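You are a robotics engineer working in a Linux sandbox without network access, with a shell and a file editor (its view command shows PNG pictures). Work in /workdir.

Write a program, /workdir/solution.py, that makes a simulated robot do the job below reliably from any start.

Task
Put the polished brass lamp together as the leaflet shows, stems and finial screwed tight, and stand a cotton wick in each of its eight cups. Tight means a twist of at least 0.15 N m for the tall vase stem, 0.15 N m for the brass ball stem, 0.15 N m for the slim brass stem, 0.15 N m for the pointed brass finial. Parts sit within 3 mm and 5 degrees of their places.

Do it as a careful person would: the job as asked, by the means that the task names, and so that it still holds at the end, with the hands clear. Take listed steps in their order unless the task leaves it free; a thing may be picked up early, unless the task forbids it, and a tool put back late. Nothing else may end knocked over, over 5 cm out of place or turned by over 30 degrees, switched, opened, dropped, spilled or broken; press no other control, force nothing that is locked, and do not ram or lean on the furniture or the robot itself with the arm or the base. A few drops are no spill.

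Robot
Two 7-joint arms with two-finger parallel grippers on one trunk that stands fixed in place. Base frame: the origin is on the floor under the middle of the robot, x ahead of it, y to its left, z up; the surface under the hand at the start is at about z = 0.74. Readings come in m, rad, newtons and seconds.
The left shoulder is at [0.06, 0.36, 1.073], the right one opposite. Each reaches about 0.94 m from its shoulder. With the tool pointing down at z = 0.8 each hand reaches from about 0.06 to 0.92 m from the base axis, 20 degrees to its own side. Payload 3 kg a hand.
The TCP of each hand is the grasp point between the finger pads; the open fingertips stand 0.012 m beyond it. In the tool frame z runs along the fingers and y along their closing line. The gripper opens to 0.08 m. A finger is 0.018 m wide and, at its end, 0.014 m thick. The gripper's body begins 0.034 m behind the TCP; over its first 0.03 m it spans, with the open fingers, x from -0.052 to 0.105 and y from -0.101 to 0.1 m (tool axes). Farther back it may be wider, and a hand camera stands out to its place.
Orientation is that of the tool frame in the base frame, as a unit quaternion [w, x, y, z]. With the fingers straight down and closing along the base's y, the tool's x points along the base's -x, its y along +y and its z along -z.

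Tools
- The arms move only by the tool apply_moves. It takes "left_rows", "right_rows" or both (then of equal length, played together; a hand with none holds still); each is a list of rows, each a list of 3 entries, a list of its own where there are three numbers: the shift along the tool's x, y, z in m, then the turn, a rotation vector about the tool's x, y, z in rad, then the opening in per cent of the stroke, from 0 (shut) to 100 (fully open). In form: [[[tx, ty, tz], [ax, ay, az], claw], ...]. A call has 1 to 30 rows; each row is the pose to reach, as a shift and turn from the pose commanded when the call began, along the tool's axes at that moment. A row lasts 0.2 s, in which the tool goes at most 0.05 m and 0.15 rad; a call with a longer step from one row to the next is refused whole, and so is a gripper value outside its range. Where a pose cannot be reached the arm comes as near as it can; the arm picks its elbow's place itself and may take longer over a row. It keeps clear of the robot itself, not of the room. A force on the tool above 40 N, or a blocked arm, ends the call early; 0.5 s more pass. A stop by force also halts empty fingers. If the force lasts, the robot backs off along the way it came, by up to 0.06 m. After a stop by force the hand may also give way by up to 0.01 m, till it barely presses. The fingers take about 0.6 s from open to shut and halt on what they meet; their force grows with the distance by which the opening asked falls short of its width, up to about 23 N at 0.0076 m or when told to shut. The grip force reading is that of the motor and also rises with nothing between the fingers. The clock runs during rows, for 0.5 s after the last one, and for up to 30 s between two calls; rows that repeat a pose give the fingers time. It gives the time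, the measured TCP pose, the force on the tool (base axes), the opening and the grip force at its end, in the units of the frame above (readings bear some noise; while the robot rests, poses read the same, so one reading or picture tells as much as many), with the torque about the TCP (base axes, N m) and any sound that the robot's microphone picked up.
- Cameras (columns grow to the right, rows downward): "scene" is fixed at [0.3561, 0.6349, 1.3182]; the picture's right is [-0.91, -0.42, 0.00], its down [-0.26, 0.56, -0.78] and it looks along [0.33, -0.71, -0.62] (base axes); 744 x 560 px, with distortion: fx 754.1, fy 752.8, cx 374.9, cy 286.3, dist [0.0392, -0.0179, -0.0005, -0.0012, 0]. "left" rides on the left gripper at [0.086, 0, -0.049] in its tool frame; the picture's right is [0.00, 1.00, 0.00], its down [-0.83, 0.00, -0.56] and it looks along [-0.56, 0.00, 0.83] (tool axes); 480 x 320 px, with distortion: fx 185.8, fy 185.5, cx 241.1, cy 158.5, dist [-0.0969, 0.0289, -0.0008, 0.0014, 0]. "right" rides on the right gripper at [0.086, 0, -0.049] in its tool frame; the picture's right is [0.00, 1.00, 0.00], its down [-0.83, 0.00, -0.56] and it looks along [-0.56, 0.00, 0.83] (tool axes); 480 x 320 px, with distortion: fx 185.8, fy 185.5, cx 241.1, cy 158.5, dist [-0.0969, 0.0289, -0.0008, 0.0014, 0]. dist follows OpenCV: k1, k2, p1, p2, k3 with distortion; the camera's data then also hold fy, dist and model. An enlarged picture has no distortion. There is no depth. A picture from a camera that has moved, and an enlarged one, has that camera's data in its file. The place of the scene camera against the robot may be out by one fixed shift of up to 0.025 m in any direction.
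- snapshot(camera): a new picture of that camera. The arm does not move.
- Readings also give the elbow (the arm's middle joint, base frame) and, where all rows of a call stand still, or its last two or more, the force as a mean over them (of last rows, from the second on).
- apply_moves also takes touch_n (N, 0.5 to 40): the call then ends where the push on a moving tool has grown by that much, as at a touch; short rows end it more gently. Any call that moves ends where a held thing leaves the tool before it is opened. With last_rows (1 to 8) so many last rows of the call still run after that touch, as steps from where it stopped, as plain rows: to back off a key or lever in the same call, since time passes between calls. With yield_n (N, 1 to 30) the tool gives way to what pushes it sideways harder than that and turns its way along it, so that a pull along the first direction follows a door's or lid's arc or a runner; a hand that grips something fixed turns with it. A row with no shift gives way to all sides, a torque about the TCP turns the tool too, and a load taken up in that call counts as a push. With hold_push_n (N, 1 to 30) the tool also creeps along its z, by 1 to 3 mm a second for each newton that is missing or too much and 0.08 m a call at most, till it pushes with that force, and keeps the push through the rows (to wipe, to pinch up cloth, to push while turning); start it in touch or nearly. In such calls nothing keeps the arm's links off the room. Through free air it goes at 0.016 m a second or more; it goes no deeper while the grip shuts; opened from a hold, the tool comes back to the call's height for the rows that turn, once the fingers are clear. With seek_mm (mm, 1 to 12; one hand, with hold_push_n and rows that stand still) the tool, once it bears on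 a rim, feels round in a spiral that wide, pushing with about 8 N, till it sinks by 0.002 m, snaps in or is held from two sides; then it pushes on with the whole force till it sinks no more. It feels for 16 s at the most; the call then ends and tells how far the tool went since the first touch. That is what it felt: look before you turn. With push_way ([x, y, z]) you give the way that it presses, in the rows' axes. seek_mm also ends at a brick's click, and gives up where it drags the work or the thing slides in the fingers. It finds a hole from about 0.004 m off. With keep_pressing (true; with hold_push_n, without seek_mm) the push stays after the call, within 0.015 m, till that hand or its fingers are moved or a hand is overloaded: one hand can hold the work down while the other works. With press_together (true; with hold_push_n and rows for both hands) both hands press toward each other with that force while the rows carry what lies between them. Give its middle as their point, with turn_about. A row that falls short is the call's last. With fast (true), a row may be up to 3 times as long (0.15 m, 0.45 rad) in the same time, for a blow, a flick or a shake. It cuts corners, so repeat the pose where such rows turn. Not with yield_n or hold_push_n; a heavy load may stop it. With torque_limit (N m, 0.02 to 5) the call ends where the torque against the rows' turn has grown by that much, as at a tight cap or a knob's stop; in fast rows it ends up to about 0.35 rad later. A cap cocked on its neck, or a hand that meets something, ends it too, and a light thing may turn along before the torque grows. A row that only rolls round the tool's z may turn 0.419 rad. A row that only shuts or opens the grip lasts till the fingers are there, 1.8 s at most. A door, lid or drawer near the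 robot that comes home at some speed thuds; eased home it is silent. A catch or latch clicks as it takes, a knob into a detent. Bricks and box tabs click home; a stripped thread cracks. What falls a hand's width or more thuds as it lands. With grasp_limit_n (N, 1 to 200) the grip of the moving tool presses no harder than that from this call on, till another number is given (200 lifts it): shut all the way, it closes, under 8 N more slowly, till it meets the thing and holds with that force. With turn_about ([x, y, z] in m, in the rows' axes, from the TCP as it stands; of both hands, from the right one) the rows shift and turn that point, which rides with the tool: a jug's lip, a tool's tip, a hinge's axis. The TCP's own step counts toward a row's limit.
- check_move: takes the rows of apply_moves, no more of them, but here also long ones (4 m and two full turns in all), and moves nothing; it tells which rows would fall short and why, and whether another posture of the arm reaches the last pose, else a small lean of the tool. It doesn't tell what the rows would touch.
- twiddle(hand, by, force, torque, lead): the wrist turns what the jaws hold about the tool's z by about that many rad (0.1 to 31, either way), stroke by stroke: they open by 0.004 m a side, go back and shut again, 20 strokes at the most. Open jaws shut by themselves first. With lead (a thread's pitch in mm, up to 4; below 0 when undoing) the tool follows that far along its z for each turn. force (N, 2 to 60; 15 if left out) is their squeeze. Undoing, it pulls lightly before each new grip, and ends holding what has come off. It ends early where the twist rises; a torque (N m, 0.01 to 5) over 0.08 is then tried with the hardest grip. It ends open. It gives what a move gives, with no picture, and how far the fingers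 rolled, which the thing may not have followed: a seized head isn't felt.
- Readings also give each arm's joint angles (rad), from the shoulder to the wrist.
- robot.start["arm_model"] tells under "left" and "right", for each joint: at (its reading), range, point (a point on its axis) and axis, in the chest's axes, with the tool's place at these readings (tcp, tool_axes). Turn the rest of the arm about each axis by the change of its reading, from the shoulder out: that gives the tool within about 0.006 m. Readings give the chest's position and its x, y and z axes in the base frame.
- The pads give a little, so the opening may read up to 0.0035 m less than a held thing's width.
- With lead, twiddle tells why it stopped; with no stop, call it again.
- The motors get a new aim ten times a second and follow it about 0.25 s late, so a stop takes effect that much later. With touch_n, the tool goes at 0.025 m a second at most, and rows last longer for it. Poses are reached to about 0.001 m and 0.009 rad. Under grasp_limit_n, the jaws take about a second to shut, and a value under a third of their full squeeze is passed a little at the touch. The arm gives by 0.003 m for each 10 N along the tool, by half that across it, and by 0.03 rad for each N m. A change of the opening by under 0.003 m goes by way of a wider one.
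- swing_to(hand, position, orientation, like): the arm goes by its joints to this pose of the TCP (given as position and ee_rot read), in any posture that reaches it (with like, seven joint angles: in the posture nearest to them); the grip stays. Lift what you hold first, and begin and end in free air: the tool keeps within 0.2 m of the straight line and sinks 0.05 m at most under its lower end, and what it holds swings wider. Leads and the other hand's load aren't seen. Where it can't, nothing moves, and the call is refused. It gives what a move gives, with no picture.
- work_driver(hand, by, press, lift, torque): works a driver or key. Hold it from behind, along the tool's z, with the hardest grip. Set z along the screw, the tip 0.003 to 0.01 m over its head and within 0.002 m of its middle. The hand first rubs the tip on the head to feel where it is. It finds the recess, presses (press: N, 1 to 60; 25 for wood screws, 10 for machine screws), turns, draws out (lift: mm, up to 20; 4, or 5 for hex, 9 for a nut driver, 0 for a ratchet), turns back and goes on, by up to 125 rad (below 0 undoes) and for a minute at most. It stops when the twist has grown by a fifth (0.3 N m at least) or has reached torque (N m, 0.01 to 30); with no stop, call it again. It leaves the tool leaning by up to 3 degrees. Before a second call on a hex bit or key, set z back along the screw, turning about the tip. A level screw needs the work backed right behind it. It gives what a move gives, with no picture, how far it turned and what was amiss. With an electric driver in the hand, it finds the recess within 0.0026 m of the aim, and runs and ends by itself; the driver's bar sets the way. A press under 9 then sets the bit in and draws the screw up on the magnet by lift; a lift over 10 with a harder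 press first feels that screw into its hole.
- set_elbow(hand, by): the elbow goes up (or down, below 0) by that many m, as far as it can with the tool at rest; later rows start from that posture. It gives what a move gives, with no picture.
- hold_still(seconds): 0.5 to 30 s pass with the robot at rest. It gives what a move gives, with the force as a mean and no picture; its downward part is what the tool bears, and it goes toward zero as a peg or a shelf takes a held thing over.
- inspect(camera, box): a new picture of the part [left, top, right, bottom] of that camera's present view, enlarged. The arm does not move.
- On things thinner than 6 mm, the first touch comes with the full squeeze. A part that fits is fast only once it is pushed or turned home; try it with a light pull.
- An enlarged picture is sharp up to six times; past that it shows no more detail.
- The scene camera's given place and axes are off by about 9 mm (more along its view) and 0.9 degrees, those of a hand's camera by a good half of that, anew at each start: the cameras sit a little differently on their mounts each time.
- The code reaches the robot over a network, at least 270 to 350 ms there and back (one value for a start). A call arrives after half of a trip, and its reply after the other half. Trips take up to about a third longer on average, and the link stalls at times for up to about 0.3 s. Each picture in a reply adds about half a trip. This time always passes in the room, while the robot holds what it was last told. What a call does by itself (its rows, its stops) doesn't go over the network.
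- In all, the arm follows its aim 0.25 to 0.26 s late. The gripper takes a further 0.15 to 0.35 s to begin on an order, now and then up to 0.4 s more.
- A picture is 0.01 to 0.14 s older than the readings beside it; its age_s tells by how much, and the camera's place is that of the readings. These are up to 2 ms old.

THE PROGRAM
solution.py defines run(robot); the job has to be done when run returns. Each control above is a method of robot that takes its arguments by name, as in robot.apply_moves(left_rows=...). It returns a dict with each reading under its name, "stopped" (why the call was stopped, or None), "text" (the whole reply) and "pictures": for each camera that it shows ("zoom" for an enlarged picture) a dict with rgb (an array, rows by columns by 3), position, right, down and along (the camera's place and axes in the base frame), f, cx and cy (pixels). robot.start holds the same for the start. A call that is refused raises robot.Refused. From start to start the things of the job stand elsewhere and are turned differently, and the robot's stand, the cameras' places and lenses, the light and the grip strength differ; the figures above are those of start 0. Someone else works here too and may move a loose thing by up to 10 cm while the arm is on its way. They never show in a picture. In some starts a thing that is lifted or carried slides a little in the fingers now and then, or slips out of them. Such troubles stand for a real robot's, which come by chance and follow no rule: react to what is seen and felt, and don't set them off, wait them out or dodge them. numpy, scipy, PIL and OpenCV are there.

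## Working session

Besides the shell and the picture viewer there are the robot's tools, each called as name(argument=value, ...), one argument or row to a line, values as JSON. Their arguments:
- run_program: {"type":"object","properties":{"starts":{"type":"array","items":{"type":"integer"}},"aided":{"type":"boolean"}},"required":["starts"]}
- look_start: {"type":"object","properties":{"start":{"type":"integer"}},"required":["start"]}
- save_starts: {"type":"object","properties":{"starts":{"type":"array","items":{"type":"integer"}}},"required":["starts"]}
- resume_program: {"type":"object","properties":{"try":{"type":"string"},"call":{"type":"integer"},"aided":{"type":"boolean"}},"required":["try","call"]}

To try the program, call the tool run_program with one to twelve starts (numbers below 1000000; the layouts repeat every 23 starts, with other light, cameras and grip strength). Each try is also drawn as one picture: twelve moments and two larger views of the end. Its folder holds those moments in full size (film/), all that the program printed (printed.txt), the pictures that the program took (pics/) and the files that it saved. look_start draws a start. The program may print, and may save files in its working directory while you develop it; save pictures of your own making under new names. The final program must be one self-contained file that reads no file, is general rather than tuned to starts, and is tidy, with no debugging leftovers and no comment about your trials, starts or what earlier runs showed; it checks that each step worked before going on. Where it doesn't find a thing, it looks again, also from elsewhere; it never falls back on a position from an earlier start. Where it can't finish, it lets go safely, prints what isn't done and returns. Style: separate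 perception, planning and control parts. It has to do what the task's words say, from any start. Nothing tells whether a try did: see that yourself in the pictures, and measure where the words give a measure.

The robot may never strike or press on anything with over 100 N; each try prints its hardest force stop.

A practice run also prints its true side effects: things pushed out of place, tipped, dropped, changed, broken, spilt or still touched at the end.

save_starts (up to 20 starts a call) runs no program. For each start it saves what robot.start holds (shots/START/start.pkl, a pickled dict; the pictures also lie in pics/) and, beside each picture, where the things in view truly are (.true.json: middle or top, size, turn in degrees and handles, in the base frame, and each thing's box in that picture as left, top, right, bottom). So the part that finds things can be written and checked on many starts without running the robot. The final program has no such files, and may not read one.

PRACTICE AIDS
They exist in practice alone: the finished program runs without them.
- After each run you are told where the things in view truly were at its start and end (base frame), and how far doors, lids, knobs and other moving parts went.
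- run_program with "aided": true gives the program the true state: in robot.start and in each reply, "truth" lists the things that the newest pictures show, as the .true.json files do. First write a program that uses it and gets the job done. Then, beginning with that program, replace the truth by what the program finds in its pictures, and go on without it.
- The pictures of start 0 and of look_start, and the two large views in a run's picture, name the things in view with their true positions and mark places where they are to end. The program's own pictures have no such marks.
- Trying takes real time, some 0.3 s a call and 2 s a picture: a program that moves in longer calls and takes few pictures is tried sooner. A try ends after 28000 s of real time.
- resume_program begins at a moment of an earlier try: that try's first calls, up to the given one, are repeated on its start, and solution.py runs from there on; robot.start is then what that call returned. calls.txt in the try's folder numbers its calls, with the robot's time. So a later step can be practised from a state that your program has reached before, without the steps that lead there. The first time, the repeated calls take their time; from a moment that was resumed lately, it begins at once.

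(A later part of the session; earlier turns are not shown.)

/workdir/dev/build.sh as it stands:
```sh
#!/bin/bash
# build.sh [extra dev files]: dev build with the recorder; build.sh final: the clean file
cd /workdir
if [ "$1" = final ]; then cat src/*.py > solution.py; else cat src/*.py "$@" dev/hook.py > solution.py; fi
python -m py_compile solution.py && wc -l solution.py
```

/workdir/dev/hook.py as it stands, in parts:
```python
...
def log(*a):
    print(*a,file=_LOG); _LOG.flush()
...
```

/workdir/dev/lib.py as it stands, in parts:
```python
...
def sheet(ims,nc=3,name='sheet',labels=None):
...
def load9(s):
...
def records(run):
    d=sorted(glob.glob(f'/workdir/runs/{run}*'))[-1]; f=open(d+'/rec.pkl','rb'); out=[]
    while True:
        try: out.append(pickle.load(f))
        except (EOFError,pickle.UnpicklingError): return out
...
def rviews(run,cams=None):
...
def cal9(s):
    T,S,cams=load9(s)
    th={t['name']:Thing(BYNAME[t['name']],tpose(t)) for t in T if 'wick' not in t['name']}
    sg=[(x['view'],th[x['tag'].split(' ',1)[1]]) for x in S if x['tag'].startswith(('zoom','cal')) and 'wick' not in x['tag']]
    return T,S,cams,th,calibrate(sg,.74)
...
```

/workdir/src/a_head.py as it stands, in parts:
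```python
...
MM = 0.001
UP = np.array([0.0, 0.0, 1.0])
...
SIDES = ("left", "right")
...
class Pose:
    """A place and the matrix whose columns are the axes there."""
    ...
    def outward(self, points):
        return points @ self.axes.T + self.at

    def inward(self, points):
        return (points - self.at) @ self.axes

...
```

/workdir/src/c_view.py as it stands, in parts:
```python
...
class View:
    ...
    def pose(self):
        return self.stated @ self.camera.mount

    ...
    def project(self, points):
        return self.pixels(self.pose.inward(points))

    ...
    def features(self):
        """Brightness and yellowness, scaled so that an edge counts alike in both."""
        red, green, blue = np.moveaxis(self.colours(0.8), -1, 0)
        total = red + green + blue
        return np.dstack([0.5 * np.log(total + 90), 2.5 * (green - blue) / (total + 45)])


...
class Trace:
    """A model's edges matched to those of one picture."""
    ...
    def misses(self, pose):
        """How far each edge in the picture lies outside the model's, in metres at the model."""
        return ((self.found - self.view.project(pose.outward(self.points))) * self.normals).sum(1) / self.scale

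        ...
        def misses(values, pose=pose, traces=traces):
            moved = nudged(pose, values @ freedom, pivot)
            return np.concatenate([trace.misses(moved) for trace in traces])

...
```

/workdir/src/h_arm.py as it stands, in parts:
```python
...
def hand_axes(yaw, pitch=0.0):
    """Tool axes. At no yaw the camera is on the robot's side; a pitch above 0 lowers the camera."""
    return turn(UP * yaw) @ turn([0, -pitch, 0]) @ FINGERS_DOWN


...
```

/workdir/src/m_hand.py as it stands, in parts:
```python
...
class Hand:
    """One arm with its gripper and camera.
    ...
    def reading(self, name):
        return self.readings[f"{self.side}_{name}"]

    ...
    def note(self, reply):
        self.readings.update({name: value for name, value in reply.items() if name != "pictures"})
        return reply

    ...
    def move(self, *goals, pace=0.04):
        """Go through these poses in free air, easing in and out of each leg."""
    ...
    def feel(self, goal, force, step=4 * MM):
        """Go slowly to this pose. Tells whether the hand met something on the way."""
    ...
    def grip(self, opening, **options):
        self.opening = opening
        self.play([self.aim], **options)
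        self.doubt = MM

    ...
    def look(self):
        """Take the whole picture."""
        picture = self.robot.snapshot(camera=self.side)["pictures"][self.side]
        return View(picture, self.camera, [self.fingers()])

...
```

```bash
cd /workdir; cat src/h_arm.py src/m_hand.py; cat dev/hook.py dev/lib.py dev/x2.py
```

```text
# --------------------------------------------------------------------------
# Planning
# --------------------------------------------------------------------------

FULL_OPENING = 0.08
MAX_ROWS = 30
FINGERS_DOWN = np.diag([-1.0, 1.0, -1.0])


def hand_axes(yaw, pitch=0.0):
    """Tool axes. At no yaw the camera is on the robot's side; a pitch above 0 lowers the camera."""
    return turn(UP * yaw) @ turn([0, -pitch, 0]) @ FINGERS_DOWN


class Arm:
    """The geometry of one arm: what it reaches, and where its links then lie."""

    def __init__(self, side):
        self.sign = 1 if side == "left" else -1
        self.shoulder = np.array([0.06, 0.36 * self.sign, 1.073])

    def yaw_and_lean(self, pose):
        """Split a tool pose's turn into a yaw within the wrist's range and a lean."""
        level = Pose(pose.at, pose.axes @ FINGERS_DOWN)
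        middle = np.arctan2(*(pose.at - self.shoulder)[1::-1]) - 0.785 * self.sign
        yaw = middle + wrap(level.yaw - middle)
        return yaw, Rotation.from_matrix(turn(-UP * yaw) @ level.axes).as_rotvec()

    def between(self, start, goal, share):
        (yaw0, lean0), (yaw1, lean1) = self.yaw_and_lean(start), self.yaw_and_lean(goal)
        axes = turn(UP * (yaw0 + share * (yaw1 - yaw0))) @ turn(lean0 + share * (lean1 - lean0)) @ FINGERS_DOWN
        return Pose(start.at + share * (goal.at - start.at), axes)

    def legs(self, start, goal, pace):
        """Rows for a straight move that eases in and out, as lists short enough for one call each."""
        (yaw0, lean0), (yaw1, lean1) = self.yaw_and_lean(start), self.yaw_and_lean(goal)
        angle = np.hypot(yaw1 - yaw0, np.linalg.norm(lean1 - lean0) + 0.4 * abs(yaw1 - yaw0) * np.linalg.norm(lean0))
        count = int(np.ceil(max(np.linalg.norm(goal.at - start.at) / pace, angle / 0.135, 1)))
        if count > MAX_ROWS - 4:
            middle = self.between(start, goal, 0.5)
            return self.legs(start, middle, pace) + self.legs(middle, goal, pace)
        speeds = np.r_[0.5, np.ones(count - 1), 0.45, 0.15]
        return [[self.between(start, goal, share) for share in np.cumsum(speeds) / speeds.sum()]]


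# --------------------------------------------------------------------------
# Control
# --------------------------------------------------------------------------

class Stopped(Trouble):
    """A move ended early, for a reason that was not asked for."""


class Hand:
    """One arm with its gripper and camera.

    Rows count from the commanded pose, which no reading gives, so the hand keeps an estimate of it: its aim.
    """

    def __init__(self, robot, side, readings):
        self.robot, self.side, self.readings = robot, side, readings
        self.arm = Arm(side)
        self.camera = Camera()
        self.aim = self.pose
        self.doubt = MM
        self.opening = min(self.width, FULL_OPENING)
        self.lens = robot.snapshot(camera=side)["pictures"][side]
        self.lens_place = self.pose.inverse() @ View(self.lens, self.camera).stated

    def reading(self, name):
        return self.readings[f"{self.side}_{name}"]

    @property
    def pose(self):
        w, x, y, z = self.reading("ee_rot")
        return Pose(np.array(self.reading("position"), float), Rotation.from_quat([x, y, z, w]).as_matrix())

    @property
    def width(self):
        return self.reading("grip_width")

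    def note(self, reply):
        self.readings.update({name: value for name, value in reply.items() if name != "pictures"})
        return reply

    def settle_aim(self, travel, scatter):
        """Draw the aim toward the measured pose, the more so the farther the hand has gone unchecked."""
        self.doubt = np.hypot(self.doubt, 0.1 * MM + 0.004 * travel)
        error = self.pose.at - self.aim.at
        twist = Rotation.from_matrix(self.pose.axes @ self.aim.axes.T).as_rotvec()
        if np.linalg.norm(error) > 5 * MM or np.linalg.norm(twist) > 0.03:
            return self.take_aim()
        gain = self.doubt ** 2 / (self.doubt ** 2 + scatter ** 2)
        self.aim = Pose(self.aim.at + gain * error, turn(0.2 * twist) @ self.aim.axes)
        self.doubt *= np.sqrt(1 - gain)

    def take_aim(self):
        self.aim, self.doubt = self.pose, MM

    def play(self, poses, **options):
        """Run one call through these poses, a row to each."""
        rows = []
        for pose in poses:
            step = self.aim.inverse() @ pose
            rows.append([step.at.tolist(), Rotation.from_matrix(step.axes).as_rotvec().tolist(),
                         float(np.clip(100 * self.opening / FULL_OPENING, 0, 100))])
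        start = self.aim
        reply = self.note(self.robot.apply_moves(**{f"{self.side}_rows": rows}, **options))
        way = poses[-1].at - start.at
        travel = np.linalg.norm(way)
        if "hold_push_n" in options or (reply["stopped"] and "touch_n" not in options):
            self.take_aim()
        elif reply["stopped"]:
            self.aim = start.shifted(unit(way) * ((self.pose.at - start.at) @ unit(way)))
        else:
            self.aim = poses[-1]
            self.settle_aim(travel, 0.6 * MM if travel < 0.1 else 1.5 * MM)
        return reply["stopped"]

    def move(self, *goals, pace=0.04):
        """Go through these poses in free air, easing in and out of each leg."""
        legs = []
        for start, goal in zip((self.aim, *goals), goals):
            legs += self.arm.legs(start, goal, pace)
        while legs:
            poses = legs.pop(0)
            while legs and len(poses) + len(legs[0]) <= MAX_ROWS:
                poses = poses + legs.pop(0)
            stopped = self.play(poses)
            if stopped:
                raise Stopped(stopped)
        if goals and np.linalg.norm(self.pose.at - goals[-1].at) > 0.012:
            raise Stopped("the hand fell short")

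    def feel(self, goal, force, step=4 * MM):
        """Go slowly to this pose. Tells whether the hand met something on the way."""
        count = int(np.clip(np.ceil(np.linalg.norm(goal.at - self.aim.at) / step), 1, MAX_ROWS))
        poses = [self.arm.between(self.aim, goal, share) for share in np.arange(1, count + 1) / count]
        stopped = self.play(poses, touch_n=force)
        if stopped and "as much as was asked" not in stopped:
            raise Stopped(stopped)
        return bool(stopped)

    def grip(self, opening, **options):
        self.opening = opening
        self.play([self.aim], **options)
        self.doubt = MM

    def fingers(self):
        return Fingers(self.pose, self.width + 2 * MM, self.camera.margin)

    def look(self):
        """Take the whole picture."""
        picture = self.robot.snapshot(camera=self.side)["pictures"][self.side]
        return View(picture, self.camera, [self.fingers()])

    def preview(self, pose=None):
        """The view that the camera would have with the hand at this pose."""
        pose = pose or self.pose
        view = View(self.lens, self.camera, [replace(self.fingers(), tool=pose)])
        view.stated = pose @ self.lens_place
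        return view

    def zoom(self, points, margin):
        """Take an enlarged picture of these points, with a margin in metres round them."""
        view = self.preview()
        points = np.reshape(points, (-1, 3))
        pixels = view.project(points)
        pad = margin * view.scale(points.mean(0))
        low, high = pixels.min(0) - pad, pixels.max(0) + pad
        half = view.size / 2 * np.clip(((high - low) / view.size).max(), 1 / 6.5, 1)
        middle = np.clip((low + high) / 2, half, view.size - half)
        box = [int(round(edge)) for edge in (*(middle - half), *(middle + half))]
        picture = self.robot.inspect(camera=self.side, box=box)["pictures"]["zoom"]
        return View(picture, self.camera, [self.fingers()])

    def zoom_on(self, model, margin):
        return self.zoom(model.pose.outward(np.concatenate([s.rings(8).reshape(-1, 3) for s in model.solids])), margin)


# ---- dev hook ----
import pickle as _pk, time as _tm, traceback as _tb, builtins as _bi
_LOG=open('log.txt','w'); _REC=open('rec.pkl','wb')
def log(*a):
    print(*a,file=_LOG); _LOG.flush()
def _pack(r):
    r=dict(r)
    if r.get('pictures'): r['pictures']={k:dict(p,rgb=cv2.imencode('.png',p['rgb'],[cv2.IMWRITE_PNG_COMPRESSION,1])[1]) for k,p in r['pictures'].items()}
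    return r
class _Rec:
    def __init__(s,robot):
        s._r=robot; s.start=robot.start; s.Refused=robot.Refused; s.n=0; s.truth=robot.start.get('truth'); s.tag=''
        _pk.dump(('start',{},_pack(robot.start),''),_REC)
    def __getattr__(s,name):
        def call(**kw):
            s.n+=1
            try: r=getattr(s._r,name)(**kw)
            except s.Refused as e:
                log(s.n,name,'REFUSED',e); _pk.dump((name,kw,str(e),s.tag),_REC); _REC.flush(); raise
            _pk.dump((name,kw,_pack(r),s.tag),_REC); _REC.flush()
            if r.get('truth'): s.truth=r['truth']
            side=kw.get('hand') or ('left' if 'left_rows' in kw else 'right')
            o={k:v for k,v in kw.items() if not k.endswith('rows')}
            if 'time' in r and name not in('snapshot',):
                g=lambda k:r[side+'_'+k]
                ex=[l for l in r['text'].split('\n') if not l.startswith(('time','left_','right_','chest')) and 'joints allow' not in l]
                log(f"#{s.n} {r['time']:.0f}s {name[:5]} {side[0]} n{len(kw.get(side+'_rows',[]))}",g('position'),g('ee_rot'),'F',g('ft_force'),'w',g('grip_width'),g('grip_force'),o or '',ex or '')
            else: log(f"#{s.n}",name,o,s.tag)
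            return r
        return call
_run=run
def run(robot):
    global ROBOT
    ROBOT=_Rec(robot); t=_tm.process_time()
    try: _run(ROBOT)
    except Exception:
        log(_tb.format_exc()); print('CRASH',_tb.format_exc()[-300:])
    log('cpu',_tm.process_time()-t)
import sys,pickle,glob,os
for f in sorted(glob.glob('/workdir/src/*.py')): exec(compile(open(f).read(),f,'exec'))
from PIL import Image,ImageDraw
np.set_printoptions(precision=4,suppress=True,linewidth=160)
BYNAME={'brass lamp foot':FOOT,'brass bell collar':COLLAR,'flat brass ring':RING,'five-cup oil dish':DISH5,'three-cup oil dish':DISH3,'cotton wick':WICK,'tall vase stem':VASE,'brass ball stem':BALL,'slim brass stem':SLIM,'pointed brass finial':FINIAL}
def tpose(t): return upright(t['centre'][0],t['centre'][1],t['foot_top_z'][0],np.radians(t['yaw']))
def overlay(view,models,k=1,col=(0,255,255)):
    im=cv2.resize(view.rgb,None,fx=k,fy=k,interpolation=cv2.INTER_CUBIC) if k!=1 else view.rgb.copy()
    for m in models:
        p,n,l=m.edges(view,[o for o in models if o is not m]); px=(view.project(m.pose.outward(p))+.5)*k-.5
        for q,li in zip(px,l): cv2.circle(im,tuple(np.round(q*8).astype(int)),6,col if li else (255,0,255),-1,cv2.LINE_AA,3)
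    return im
def sheet(ims,nc=3,name='sheet',labels=None):
    h=max(i.shape[0] for i in ims); w=max(i.shape[1] for i in ims)
    S=Image.new('RGB',(w*nc,h*((len(ims)+nc-1)//nc)))
    for k,i in enumerate(ims):
        if i.ndim==2: i=np.dstack([np.clip(i*255,0,255).astype(np.uint8)]*3)
        a=Image.fromarray(i)
        if labels: ImageDraw.Draw(a).text((3,3),str(labels[k]),fill=(0,255,0))
        S.paste(a,(k%nc*w,k//nc*h))
    S.save(f'/workdir/tmp/{name}.png')
def load9(s):
    S=pickle.load(open(f'/workdir/runs/009_start{s}/shots.pkl','rb'))
    cams={c:Camera() for c in SIDES}
    for x in S[1:]:
        st=x["st"];c=x["cam"];q=st[c+"_ee_rot"]
        x["view"]=View(x["pic"],cams[c],[Fingers(Pose(np.array(st[c+"_position"]),Rotation.from_quat(q[1:]+q[:1]).as_matrix()),0.08,0.006)])
    for c in SIDES:
        px=np.concatenate([x['pic']['rgb'][:150,100:380].reshape(-1,3) for x in S[1:] if x['cam']==c and x['tag']=='survey']).astype(float)
        px=px[(px.sum(1)>90)&(px.sum(1)<400)]
        g=np.median(px/px.mean(1,keepdims=True),0); cams[c].grey=g.astype(np.float32)
    return S[0]['truth'],S[1:],cams
def records(run):
    d=sorted(glob.glob(f'/workdir/runs/{run}*'))[-1]; f=open(d+'/rec.pkl','rb'); out=[]
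    while True:
        try: out.append(pickle.load(f))
        except (EOFError,pickle.UnpicklingError): return out
def unpack(r):
    if isinstance(r,dict) and r.get('pictures'): r=dict(r,pictures={k:dict(p,rgb=cv2.imdecode(p['rgb'],1)) for k,p in r['pictures'].items()})
    return r
def rviews(run,cams=None):
    cams=cams or {c:Camera() for c in SIDES}; rd={}; out=[]
    for n,(name,kw,r,tag) in enumerate(records(run)):
        if isinstance(r,str): continue
        rd.update({k:v for k,v in r.items() if k!='pictures'})
        if name in('snapshot','inspect') and kw['camera']!='scene':
            c=kw['camera']; q=rd[c+'_ee_rot']; tool=Pose(np.array(rd[c+'_position']),Rotation.from_quat(q[1:]+q[:1]).as_matrix())
            v=View(list(unpack(r)['pictures'].values())[0],cams[c],[Fingers(tool,rd[c+'_grip_width']+.002)])
            v.tag,v.n,v.side,v.tool,v.truth=tag,n,c,tool,r.get('truth'); out.append(v)
    return out,cams
def cal9(s):
    T,S,cams=load9(s)
    th={t['name']:Thing(BYNAME[t['name']],tpose(t)) for t in T if 'wick' not in t['name']}
    sg=[(x['view'],th[x['tag'].split(' ',1)[1]]) for x in S if x['tag'].startswith(('zoom','cal')) and 'wick' not in x['tag']]
    return T,S,cams,th,calibrate(sg,.74)
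def topview(P,tb=.74,k=2.):
    im=np.zeros((int(880/k),int(1400/k),3),np.uint8); P=P[np.argsort(P[:,2])]
    h=np.clip((P[:,2]-tb)/.32,0,1); c=cv2.applyColorMap((h*255).astype(np.uint8)[:,None],cv2.COLORMAP_TURBO)[:,0,::-1]
    r=np.clip(((1.12-P[:,0])*1000/k).astype(int),0,im.shape[0]-1); q=np.clip(((.7-P[:,1])*1000/k).astype(int),0,im.shape[1]-1)
    im[r,q]=c
    return im
def run(robot):
    rd=dict(robot.start); H={s:Hand(robot,s,rd) for s in SIDES}; L,Rr=H['left'],H['right']
    T={t['name']:np.array(t['centre'][:2]+[.74]) for t in robot.start['truth']}
    D=hand_axes(0)
    Rr.move(Pose(np.array([.4,-.42,1.08]),D))
    c=T['brass lamp foot']; h=L
    h.move(Pose(c+UP*.25,D),Pose(c+UP*.1,D)); h.grip(.03); h.feel(Pose(c+UP*.0605,D),5); h.grip(0)
    h.move(Pose(c+UP*.075,D),pace=.005); robot.hold_still(seconds=1); h.move(Pose(c+UP*.12,D),pace=.02)
    d=np.array([.66,.13,.74]); R2=hand_axes(-.8)
    h.move(Pose(d+UP*.12,R2),Pose(d+UP*.07,R2),pace=.02); h.feel(Pose(d+UP*.055,R2),8); h.grip(.08); h.move(h.aim.shifted(UP*.2))
    h.move(Pose(np.array([.42,.40,1.0]),D),Pose(np.array([.42,.40,.77]),D)); h.grip(0.02)
    for i in range(2):
        h.feel(Pose(np.array([.42,.40,.745]),D),2,2*MM); h.note(robot.hold_still(seconds=1)); log('TABLE',h.pose.at,h.reading('ft_force')); h.move(Pose(np.array([.42,.40,.762]),D))
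    h.grip(.08); h.move(Pose(np.array([.42,.40,1.0]),D))
    c=T['tall vase stem']; h=Rr; R=hand_axes(.5)
    h.move(Pose(c+UP*.25,R))
    for x,y in [(-.02,0),(-.028,0),(-.035,0),(-.042,0),(-.05,0),(-.035,.07),(-.035,-.07),(.035,.07),(.028,0),(.036,0),(.05,0),(.07,0),(.09,0),(.105,0),(.09,.022),(.09,-.03),(.05,.025)]:
        p=c-R@np.array([x,y,0]); h.move(Pose(p+UP*.125,R),Pose(p+UP*.068,R))
        t=h.feel(Pose(p+UP*.016,R),1.5,3*MM); q=h.pose.inward(c+UP*.09)
        log('PROBE',x,y,t,(q*1000).round(1)); h.move(Pose(p+UP*.125,R))
    h.move(Pose(np.array([.45,-.12,1.0]),D))
    for yaw,at,pitch in ((-1.57,[.43,.2,1.02],.85),(-1.57,[.40,.2,1.17],.85)):
        L.move(Pose(np.array(at),hand_axes(yaw,pitch)))
        for ry in (0,1.57,3.0,0): h.move(Pose(np.array([.45,-.12,1.0]),hand_axes(ry))); L.look(); log('ARM',rd['right_joint angles'],rd['right_elbow'])
```

```bash
cd /workdir; ls runs | tail -8; ls runs/011*; python - <<'E'
exec(open('dev/lib.py').read())
R=records('011')
for t in R[0][2]['truth']: print(t['name'],t['centre'],t.get('yaw'))
print(R[0][2].keys())
E
```

```text
009_start13
009_start16
009_start18
009_start2
009_start3
009_start7
010_start9
011_start8
calls.txt
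film
film.png
log.txt
pics
printed.txt
rec.pkl
solution.py
brass lamp foot [0.645, -0.042, 0.778] 92.0
brass bell collar [0.519, 0.152, 0.75] 132.0
flat brass ring [0.463, -0.138, 0.747] -160.0
five-cup oil dish [0.763, 0.298, 0.754] 93.0
three-cup oil dish [0.551, 0.352, 0.754] -35.0
cotton wick [0.749, 0.016, 0.757] 7.0
cotton wick [0.799, -0.239, 0.757] -97.0
cotton wick [0.518, -0.06, 0.757] 15.0
cotton wick [0.597, -0.223, 0.757] -5.0
cotton wick [0.626, -0.303, 0.757] -33.0
cotton wick [0.789, -0.016, 0.757] 39.0
cotton wick [0.691, -0.407, 0.757] 82.0
cotton wick [0.622, -0.187, 0.757] -175.0
tall vase stem [0.393, -0.039, 0.785] 147.0
brass ball stem [0.518, -0.343, 0.779] 77.0
slim brass stem [0.388, 0.179, 0.79] -75.0
dict_keys(['stopped', 'text', 'time', 'left_position', 'left_ee_rot', 'left_ft_force', 'left_ft_torque', 'left_grip_width', 'left_grip_force', 'left_joint angles', 'left_elbow', 'right_position', 'right_ee_rot', 'right_ft_force', 'right_ft_torque', 'right_grip_width', 'right_grip_force', 'right_joint angles', 'right_elbow', 'chest position', 'chest axes', 'truth', 'pictures', 'arm_model'])
```

look_start(
  start=9,
)

```text
time: 0.0
left_position: [0.5017, 0.2848, 1.0475]
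left_ee_rot: [0.0, 0.0, 1.0, 0.0]
left_ft_force: [-0.1, -1.1, -0.2]
left_ft_torque: [0.0, -0.01, -0.01]
left_grip_width: 0.0799
left_grip_force: 0.0
left_joint angles: [0.063, -0.272, 0.101, 2.431, 0.033, 0.981, 0.143]
left_elbow: [0.0538, 0.3506, 1.3998]
right_position: [0.5457, -0.2145, 1.0643]
right_ee_rot: [0.0, 0.0, 1.0, 0.0]
right_ft_force: [-0.4, -0.5, 0.8]
right_ft_torque: [-0.03, 0.02, 0.0]
right_grip_width: 0.0799
right_grip_force: 0.0
right_joint angles: [0.185, -0.112, 0.103, 2.218, 0.014, 1.035, 0.281]
right_elbow: [0.1049, -0.3419, 1.3972]
chest position: [-0.0, 0.0001, 1.073]
chest axes: [[1.0, 0.0, 0.0], [0.0, 1.0, 0.0], [0.0, 0.0, 1.0]]
pictures: runs/012_start9/pics/000_scene.png, runs/012_start9/pics/000_right.png, runs/012_start9/pics/000_left.png
```

```bash
cd /workdir; cat > dev/x2.py <<'E'
def run(robot):
    rd=dict(robot.start); H={s:Hand(robot,s,rd) for s in SIDES}; L,Rr=H['left'],H['right']
    T={t['name']:np.array(t['centre'][:2]+[.74]) for t in robot.start['truth']}
    D=hand_axes(0); h=L
    h.move(Pose(np.array([.64,.13,1.0]),D),Pose(np.array([.64,.13,.77]),D)); h.grip(0.02)
    for i in range(2):
        h.feel(Pose(np.array([.64,.13,.745]),D),2,2*MM); h.note(robot.hold_still(seconds=1)); log('TABLE',h.pose.at,h.reading('ft_force')); h.move(Pose(np.array([.64,.13,.762]),D))
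    h.grip(.08); h.move(Pose(np.array([.64,.13,1.0]),D),Pose(np.array([.42,.40,1.05]),D))
    c=T['tall vase stem']; h=Rr; R=hand_axes(.5)
    h.move(Pose(c+UP*.25,R))
    for x,y in [(-.05,0),(-.042,0),(-.035,0),(-.028,0),(-.02,0),(-.035,.07),(-.035,-.07),(.035,.07),(.028,0),(.036,0),(.05,0),(.07,0),(.09,0),(.105,0),(.09,.022),(.09,-.03),(.05,.025)]:
        p=c-R@np.array([x,y,0]); h.move(Pose(p+UP*.125,R),Pose(p+UP*.068,R))
        t=h.feel(Pose(p+UP*.016,R),1.5,3*MM); q=h.pose.inward(c+UP*.09)
        log('PROBE',x,y,t,(q*1000).round(1)); h.move(Pose(p+UP*.125,R))
    h.move(Pose(np.array([.45,-.12,1.0]),D))
    for yaw,at,pitch in ((-1.57,[.43,.2,1.02],.85),(-1.57,[.40,.2,1.17],.85)):
        L.move(Pose(np.array(at),hand_axes(yaw,pitch)))
        for ry in (0,1.57,3.0,0): h.move(Pose(np.array([.45,-.12,1.0]),hand_axes(ry))); L.look(); log('ARM',rd['right_joint angles'],rd['right_elbow'])
E
dev/build.sh dev/x2.py
```

```text
987 solution.py
```

run_program(
  starts=[8],
  aided=true,
)

```text
start 8: the program ran to its end; ended at 210 s after 83 calls; force stops 0; side effects: none; picture: runs/013_start8/film.png
truly, at the start (base frame, m): brass lamp foot middle [0.645, -0.042, 0.778], turned 92.0 degrees; brass bell collar middle [0.519, 0.152, 0.75], turned 132.0 degrees; flat brass ring middle [0.463, -0.138, 0.747], turned -160.0 degrees; five-cup oil dish middle [0.763, 0.298, 0.754], turned 93.0 degrees; three-cup oil dish middle [0.551, 0.352, 0.754], turned -35.0 degrees; cotton wick middle [0.749, 0.016, 0.757], turned 7.0 degrees; cotton wick middle [0.799, -0.239, 0.757], turned -97.0 degrees; cotton wick middle [0.518, -0.06, 0.757], turned 15.0 degrees; cotton wick middle [0.597, -0.223, 0.757], turned -5.0 degrees; cotton wick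 middle [0.626, -0.303, 0.757], turned -33.0 degrees; cotton wick middle [0.789, -0.016, 0.757], turned 39.0 degrees; cotton wick middle [0.691, -0.407, 0.757], turned 82.0 degrees; cotton wick middle [0.622, -0.187, 0.757], turned -175.0 degrees; tall vase stem middle [0.393, -0.039, 0.785], turned 147.0 degrees; brass ball stem middle [0.518, -0.343, 0.779], turned 77.0 degrees; slim brass stem middle [0.388, 0.179, 0.79], turned -75.0 degrees
truly, at the end (base frame, m): brass lamp foot middle [0.645, -0.042, 0.778], turned 92.0 degrees; brass bell collar middle [0.519, 0.152, 0.75], turned 132.0 degrees; flat brass ring middle [0.463, -0.137, 0.747], turned -160.0 degrees; five-cup oil dish middle [0.763, 0.298, 0.754], turned 93.0 degrees; three-cup oil dish middle [0.551, 0.352, 0.754], turned -35.0 degrees; cotton wick middle [0.749, 0.016, 0.757], turned 7.0 degrees; cotton wick middle [0.799, -0.239, 0.757], turned -97.0 degrees; cotton wick middle [0.518, -0.061, 0.757], turned 15.0 degrees; cotton wick middle [0.597, -0.223, 0.757], turned -5.0 degrees; cotton wick middle [0.626, -0.303, 0.757], turned -33.0 degrees; cotton wick middle [0.789, -0.016, 0.757], turned 39.0 degrees; cotton wick middle [0.691, -0.407, 0.757], turned 82.0 degrees; cotton wick middle [0.622, -0.187, 0.757], turned -175.0 degrees; tall vase stem middle [0.393, -0.039, 0.785], turned 147.0 degrees; brass ball stem middle [0.518, -0.343, 0.779], turned 77.0 degrees; slim brass stem middle [0.388, 0.179, 0.79], turned -75.0 degrees
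```

```bash
cd /workdir; grep -E "TABLE|PROBE|ARM" runs/013_start8/log.txt; python - <<'E'
exec(open('dev/lib.py').read())
V,c=rviews('013')
sheet([v.rgb for v in V[2:10]],3)
E
```

```text
TABLE [0.6411 0.1293 0.7522] [-0.3, -0.3, 0.6]
TABLE [0.6402 0.1298 0.7523] [-0.7, -0.1, -0.3]
PROBE -0.05 0 True [-49.6  -0.5 -45.1]
PROBE -0.042 0 True [-42.3  -0.6 -44.9]
PROBE -0.035 0 True [-34.1  -0.4 -45.3]
PROBE -0.028 0 True [-27.2  -0.2 -45. ]
PROBE -0.02 0 True [-19.4   0.4 -35.1]
PROBE -0.035 0.07 False [-35.3  70.7 -74.2]
PROBE -0.035 -0.07 True [-34.1 -71.1 -66.5]
PROBE 0.035 0.07 True [ 34.2  72.2 -64. ]
PROBE 0.028 0 True [ 29.8  -0.4 -59.4]
PROBE 0.036 0 False [ 36.5   1.7 -74. ]
PROBE 0.05 0 False [ 49.8  -0.3 -73.5]
PROBE 0.07 0 True [ 70.3   0.1 -70.8]
PROBE 0.09 0 True [ 89.4  -0.8 -50.8]
PROBE 0.105 0 True [107.4   1.2 -60.3]
PROBE 0.09 0.022 True [ 89.6  20.7 -60.1]
PROBE 0.09 -0.03 False [ 90.1 -30.3 -75.2]
PROBE 0.05 0.025 False [ 49.3  24.7 -75.5]
ARM [0.199, -0.183, 0.351, 2.464, 0.084, 0.85, 0.487] [0.0722, -0.332, 1.3969]
ARM [0.34, -0.173, 0.208, 2.459, 0.049, 0.853, -1.058] [0.0757, -0.3353, 1.3988]
ARM [0.461, -0.173, 0.091, 2.464, 0.017, 0.85, -2.459] [0.0805, -0.342, 1.398]
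ARM [0.208, -0.185, 0.34, 2.466, 0.084, 0.85, 0.487] [0.0728, -0.3302, 1.3993]
ARM [0.208, -0.183, 0.34, 2.466, 0.084, 0.848, 0.487] [0.0732, -0.3295, 1.4009]
ARM [0.349, -0.175, 0.199, 2.464, 0.051, 0.853, -1.054] [0.0787, -0.3393, 1.3989]
ARM [0.471, -0.175, 0.082, 2.464, 0.014, 0.852, -2.457] [0.0794, -0.3419, 1.3944]
ARM [0.22, -0.182, 0.33, 2.463, 0.077, 0.852, 0.492] [0.0723, -0.3322, 1.3952]
```

View /workdir/tmp/sheet.png

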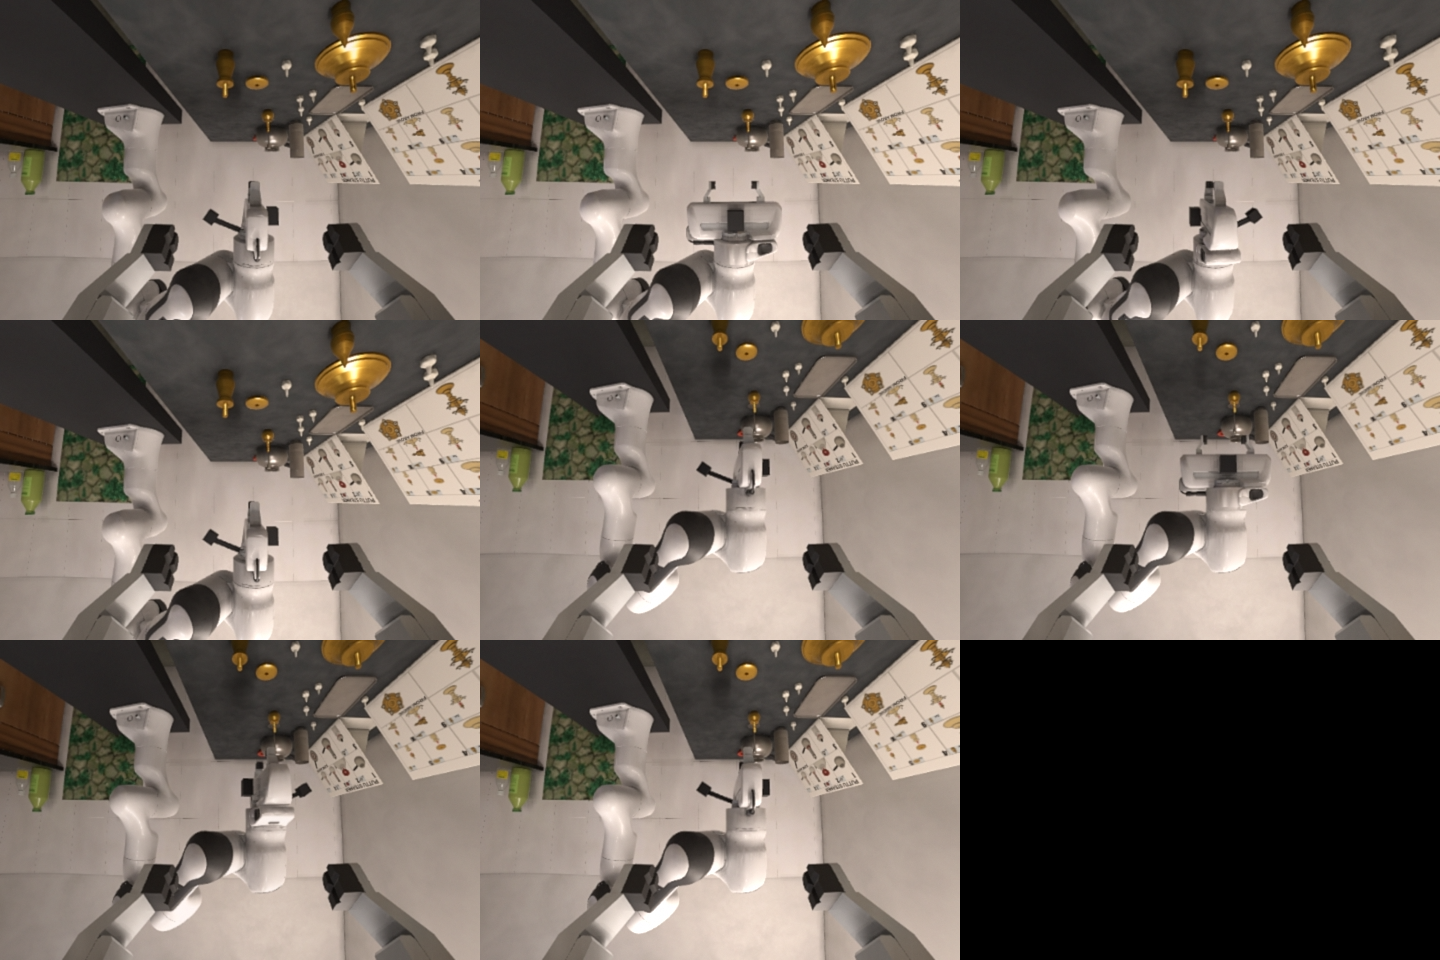

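```bash
cd /workdir; python - <<'E'
exec(open('dev/lib.py').read())
R=records('013'); V,c=rviews('013')
rd={};tools={}
for n,(name,kw,r,tag) in enumerate(R):
    rd.update({k:v for k,v in r.items() if k!='pictures'})
    q=rd['right_ee_rot']; tools[n]=(Pose(np.array(rd['right_position']),Rotation.from_quat(q[1:]+q[:1]).as_matrix()),np.array(rd['right_elbow']))
ims=[]
for v in V[2:5]+V[6:9]:
    T,el=tools[v.n]; k=4
    im=cv2.resize(v.rgb,None,fx=k,fy=k,interpolation=cv2.INTER_CUBIC)
    for z in np.arange(0,-.31,-.05):
        for a in np.arange(-.1,.11,.05):
            p=np.array([a,0,z]) if abs(T.axes[0,0])>.7 else np.array([0,a,z])
            q=(v.project(T.outward(p))+.5)*k; cv2.circle(im,tuple(q.astype(int)),3,(255,0,0) if a>0.01 else (0,255,0),-1)
    c0=(v.project(T.outward(np.array([0,0,-.12])))*k).astype(int)
    im=np.pad(im,((300,300),(300,300),(0,0)))[c0[1]+60:c0[1]+540,c0[0]+50:c0[0]+550]
    ims.append(im[::-1,::-1].copy())
sheet(ims,3)
E
```

```text
(no output)
```

View /workdir/tmp/sheet.png

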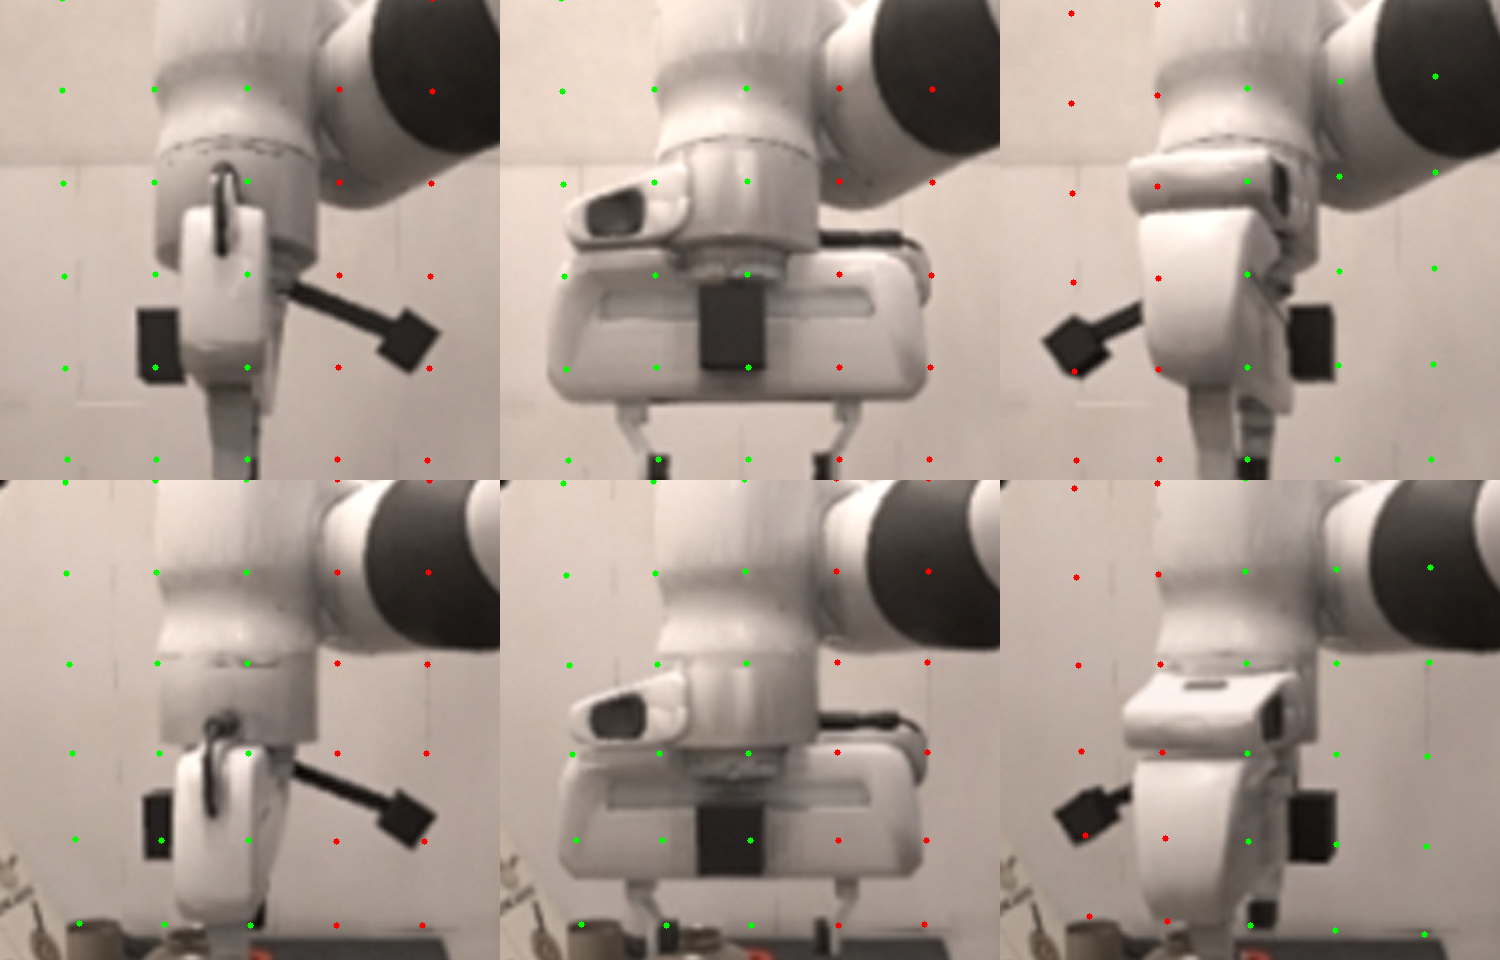

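```bash
cd /workdir
python - <<'E'
exec(open('dev/lib.py').read())
T,S,cams=load9(0)
for x in S:
    if x['tag'].startswith(('cal','survey')) and x['cam']=='left':
        st=x['st'];print(x['tag'],st['left_position'],st['left_ee_rot'])
for s in (0,1,3,13):
    T,S,cams,th,tb=cal9(s)
    sg=[(x['view'],th[x['tag'].split(' ',1)[1]],x['tag']) for x in S if x['tag'].startswith(('zoom','cal')) and 'wick' not in x['tag']]
    out={}
    for v,t,tag in sg:
        tr=Trace(v,v.features(),t.model,MM); m=tr.misses(t.pose); ok=tr.limb&(tr.clear>.5)&(abs(m)<.6*MM)
        if ok.sum()>20: out.setdefault(t.part.name[:6],[]).append(round(np.mean(m[ok])*1000,2))
    print(s,round(tb,4),{k:round(float(np.mean(v)),2) for k,v in out.items()}, sorted(set(t['foot_top_z'][0] for t in T)))
E
```

```text
survey [0.4498, 0.4005, 1.0803] [0.001, 0.0, 1.0, -0.001]
survey [0.4503, 0.2801, 1.0793] [0.0, -0.001, 1.0, 0.002]
survey [0.4508, 0.15, 1.0796] [0.0, -0.001, 1.0, 0.001]
survey [0.6594, 0.149, 1.0814] [0.0, 0.0, 1.0, 0.0]
survey [0.6603, 0.28, 1.0812] [0.0, 0.0, 1.0, 0.0]
survey [0.6603, 0.4005, 1.0803] [0.0, 0.0, 1.0, -0.001]
cal three-cup oil dish [0.5436, 0.206, 0.9903] [0.003, -0.568, 0.823, 0.002]
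cal three-cup oil dish [0.5439, 0.2072, 0.9902] [0.001, 0.001, 1.0, 0.0]
cal three-cup oil dish [0.5038, 0.2064, 0.9508] [0.201, 0.0, 0.98, 0.002]
cal three-cup oil dish [0.5435, 0.2073, 0.9901] [-0.002, 0.565, 0.825, -0.001]
cal three-cup oil dish [0.5433, 0.2061, 1.08] [0.0, 0.564, 0.826, -0.001]
0 0.7391 {'flat r': -0.04, 'three-': 0.14, 'tall v': -0.07, 'ball s': -0.01, 'slim s': -0.14, 'lamp f': -0.05, 'bell c': -0.01, 'five-c': 0.11} [0.74]
1 0.7381 {'bell c': -0.08, 'flat r': -0.03, 'tall v': -0.14, 'ball s': 0.02, 'lamp f': 0.02, 'five-c': 0.08, 'three-': 0.04, 'slim s': -0.04} [0.74, 0.744]
3 0.7396 {'bell c': -0.04, 'three-': 0.01, 'tall v': 0.08, 'lamp f': -0.05, 'flat r': 0.03, 'five-c': 0.09, 'ball s': 0.01, 'slim s': -0.08} [0.74, 0.744]
13 0.7394 {'bell c': -0.02, 'flat r': -0.02, 'tall v': -0.1, 'ball s': 0.0, 'slim s': -0.11, 'lamp f': -0.05, 'five-c': 0.12, 'three-': 0.08} [0.74, 0.744]
```

```bash
cd /workdir; python - <<'E'
exec(open('dev/lib.py').read())
ims=[]
for s in range(20):
    st=pickle.load(open(f'shots/{s}/start.pkl','rb'))
    o=[]
    for c in SIDES:
        rgb=st['pictures'][c]['rgb']
        px=rgb[:150,100:380].reshape(-1,3).astype(float); px=px[(px.sum(1)>90)&(px.sum(1)<400)]
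        g=np.median(px/px.mean(1,keepdims=True),0)
        f=np.concatenate([rgb[275:310,75:110].reshape(-1,3),rgb[275:310,372:405].reshape(-1,3)]).astype(float)
        f=np.median(f/f.mean(1,keepdims=True),0)
        o+=[g.round(2),f.round(2)]
    if s%2==0: print(s,*o)
    ims.append(cv2.resize(st['pictures']['right']['rgb'],(360,240),interpolation=cv2.INTER_AREA))
sheet(ims[:16],4)
E
```

```text
0 [1.   1.01 0.99] [1.03 1.01 0.97] [0.97 1.   1.02] [0.99 1.01 1.  ]
2 [0.98 1.01 1.  ] [1.01 1.02 0.98] [0.97 1.01 1.01] [0.99 1.02 0.99]
4 [0.98 1.02 1.  ] [1.01 1.02 0.97] [0.99 1.01 1.  ] [1.   1.01 0.99]
6 [1.01 1.01 0.99] [1.04 1.   0.95] [1.01 1.01 0.99] [1.02 1.01 0.97]
8 [1.06 0.99 0.95] [1.07 1.   0.93] [1.03 1.01 0.96] [1.04 1.01 0.95]
10 [0.99 1.02 0.99] [1.02 1.02 0.96] [0.98 1.01 1.01] [1.   1.01 0.99]
12 [1.05 1.01 0.94] [1.05 1.01 0.93] [1.03 1.01 0.96] [1.04 1.01 0.95]
14 [1.05 1.   0.95] [1.07 1.   0.93] [0.97 1.01 1.02] [1.01 1.01 0.98]
16 [1.01 1.   0.99] [1.02 1.   0.98] [0.99 1.01 1.  ] [1.01 1.01 0.98]
18 [1. 1. 1.] [1.03 1.   0.97] [0.95 1.   1.05] [0.97 1.   1.02]
```

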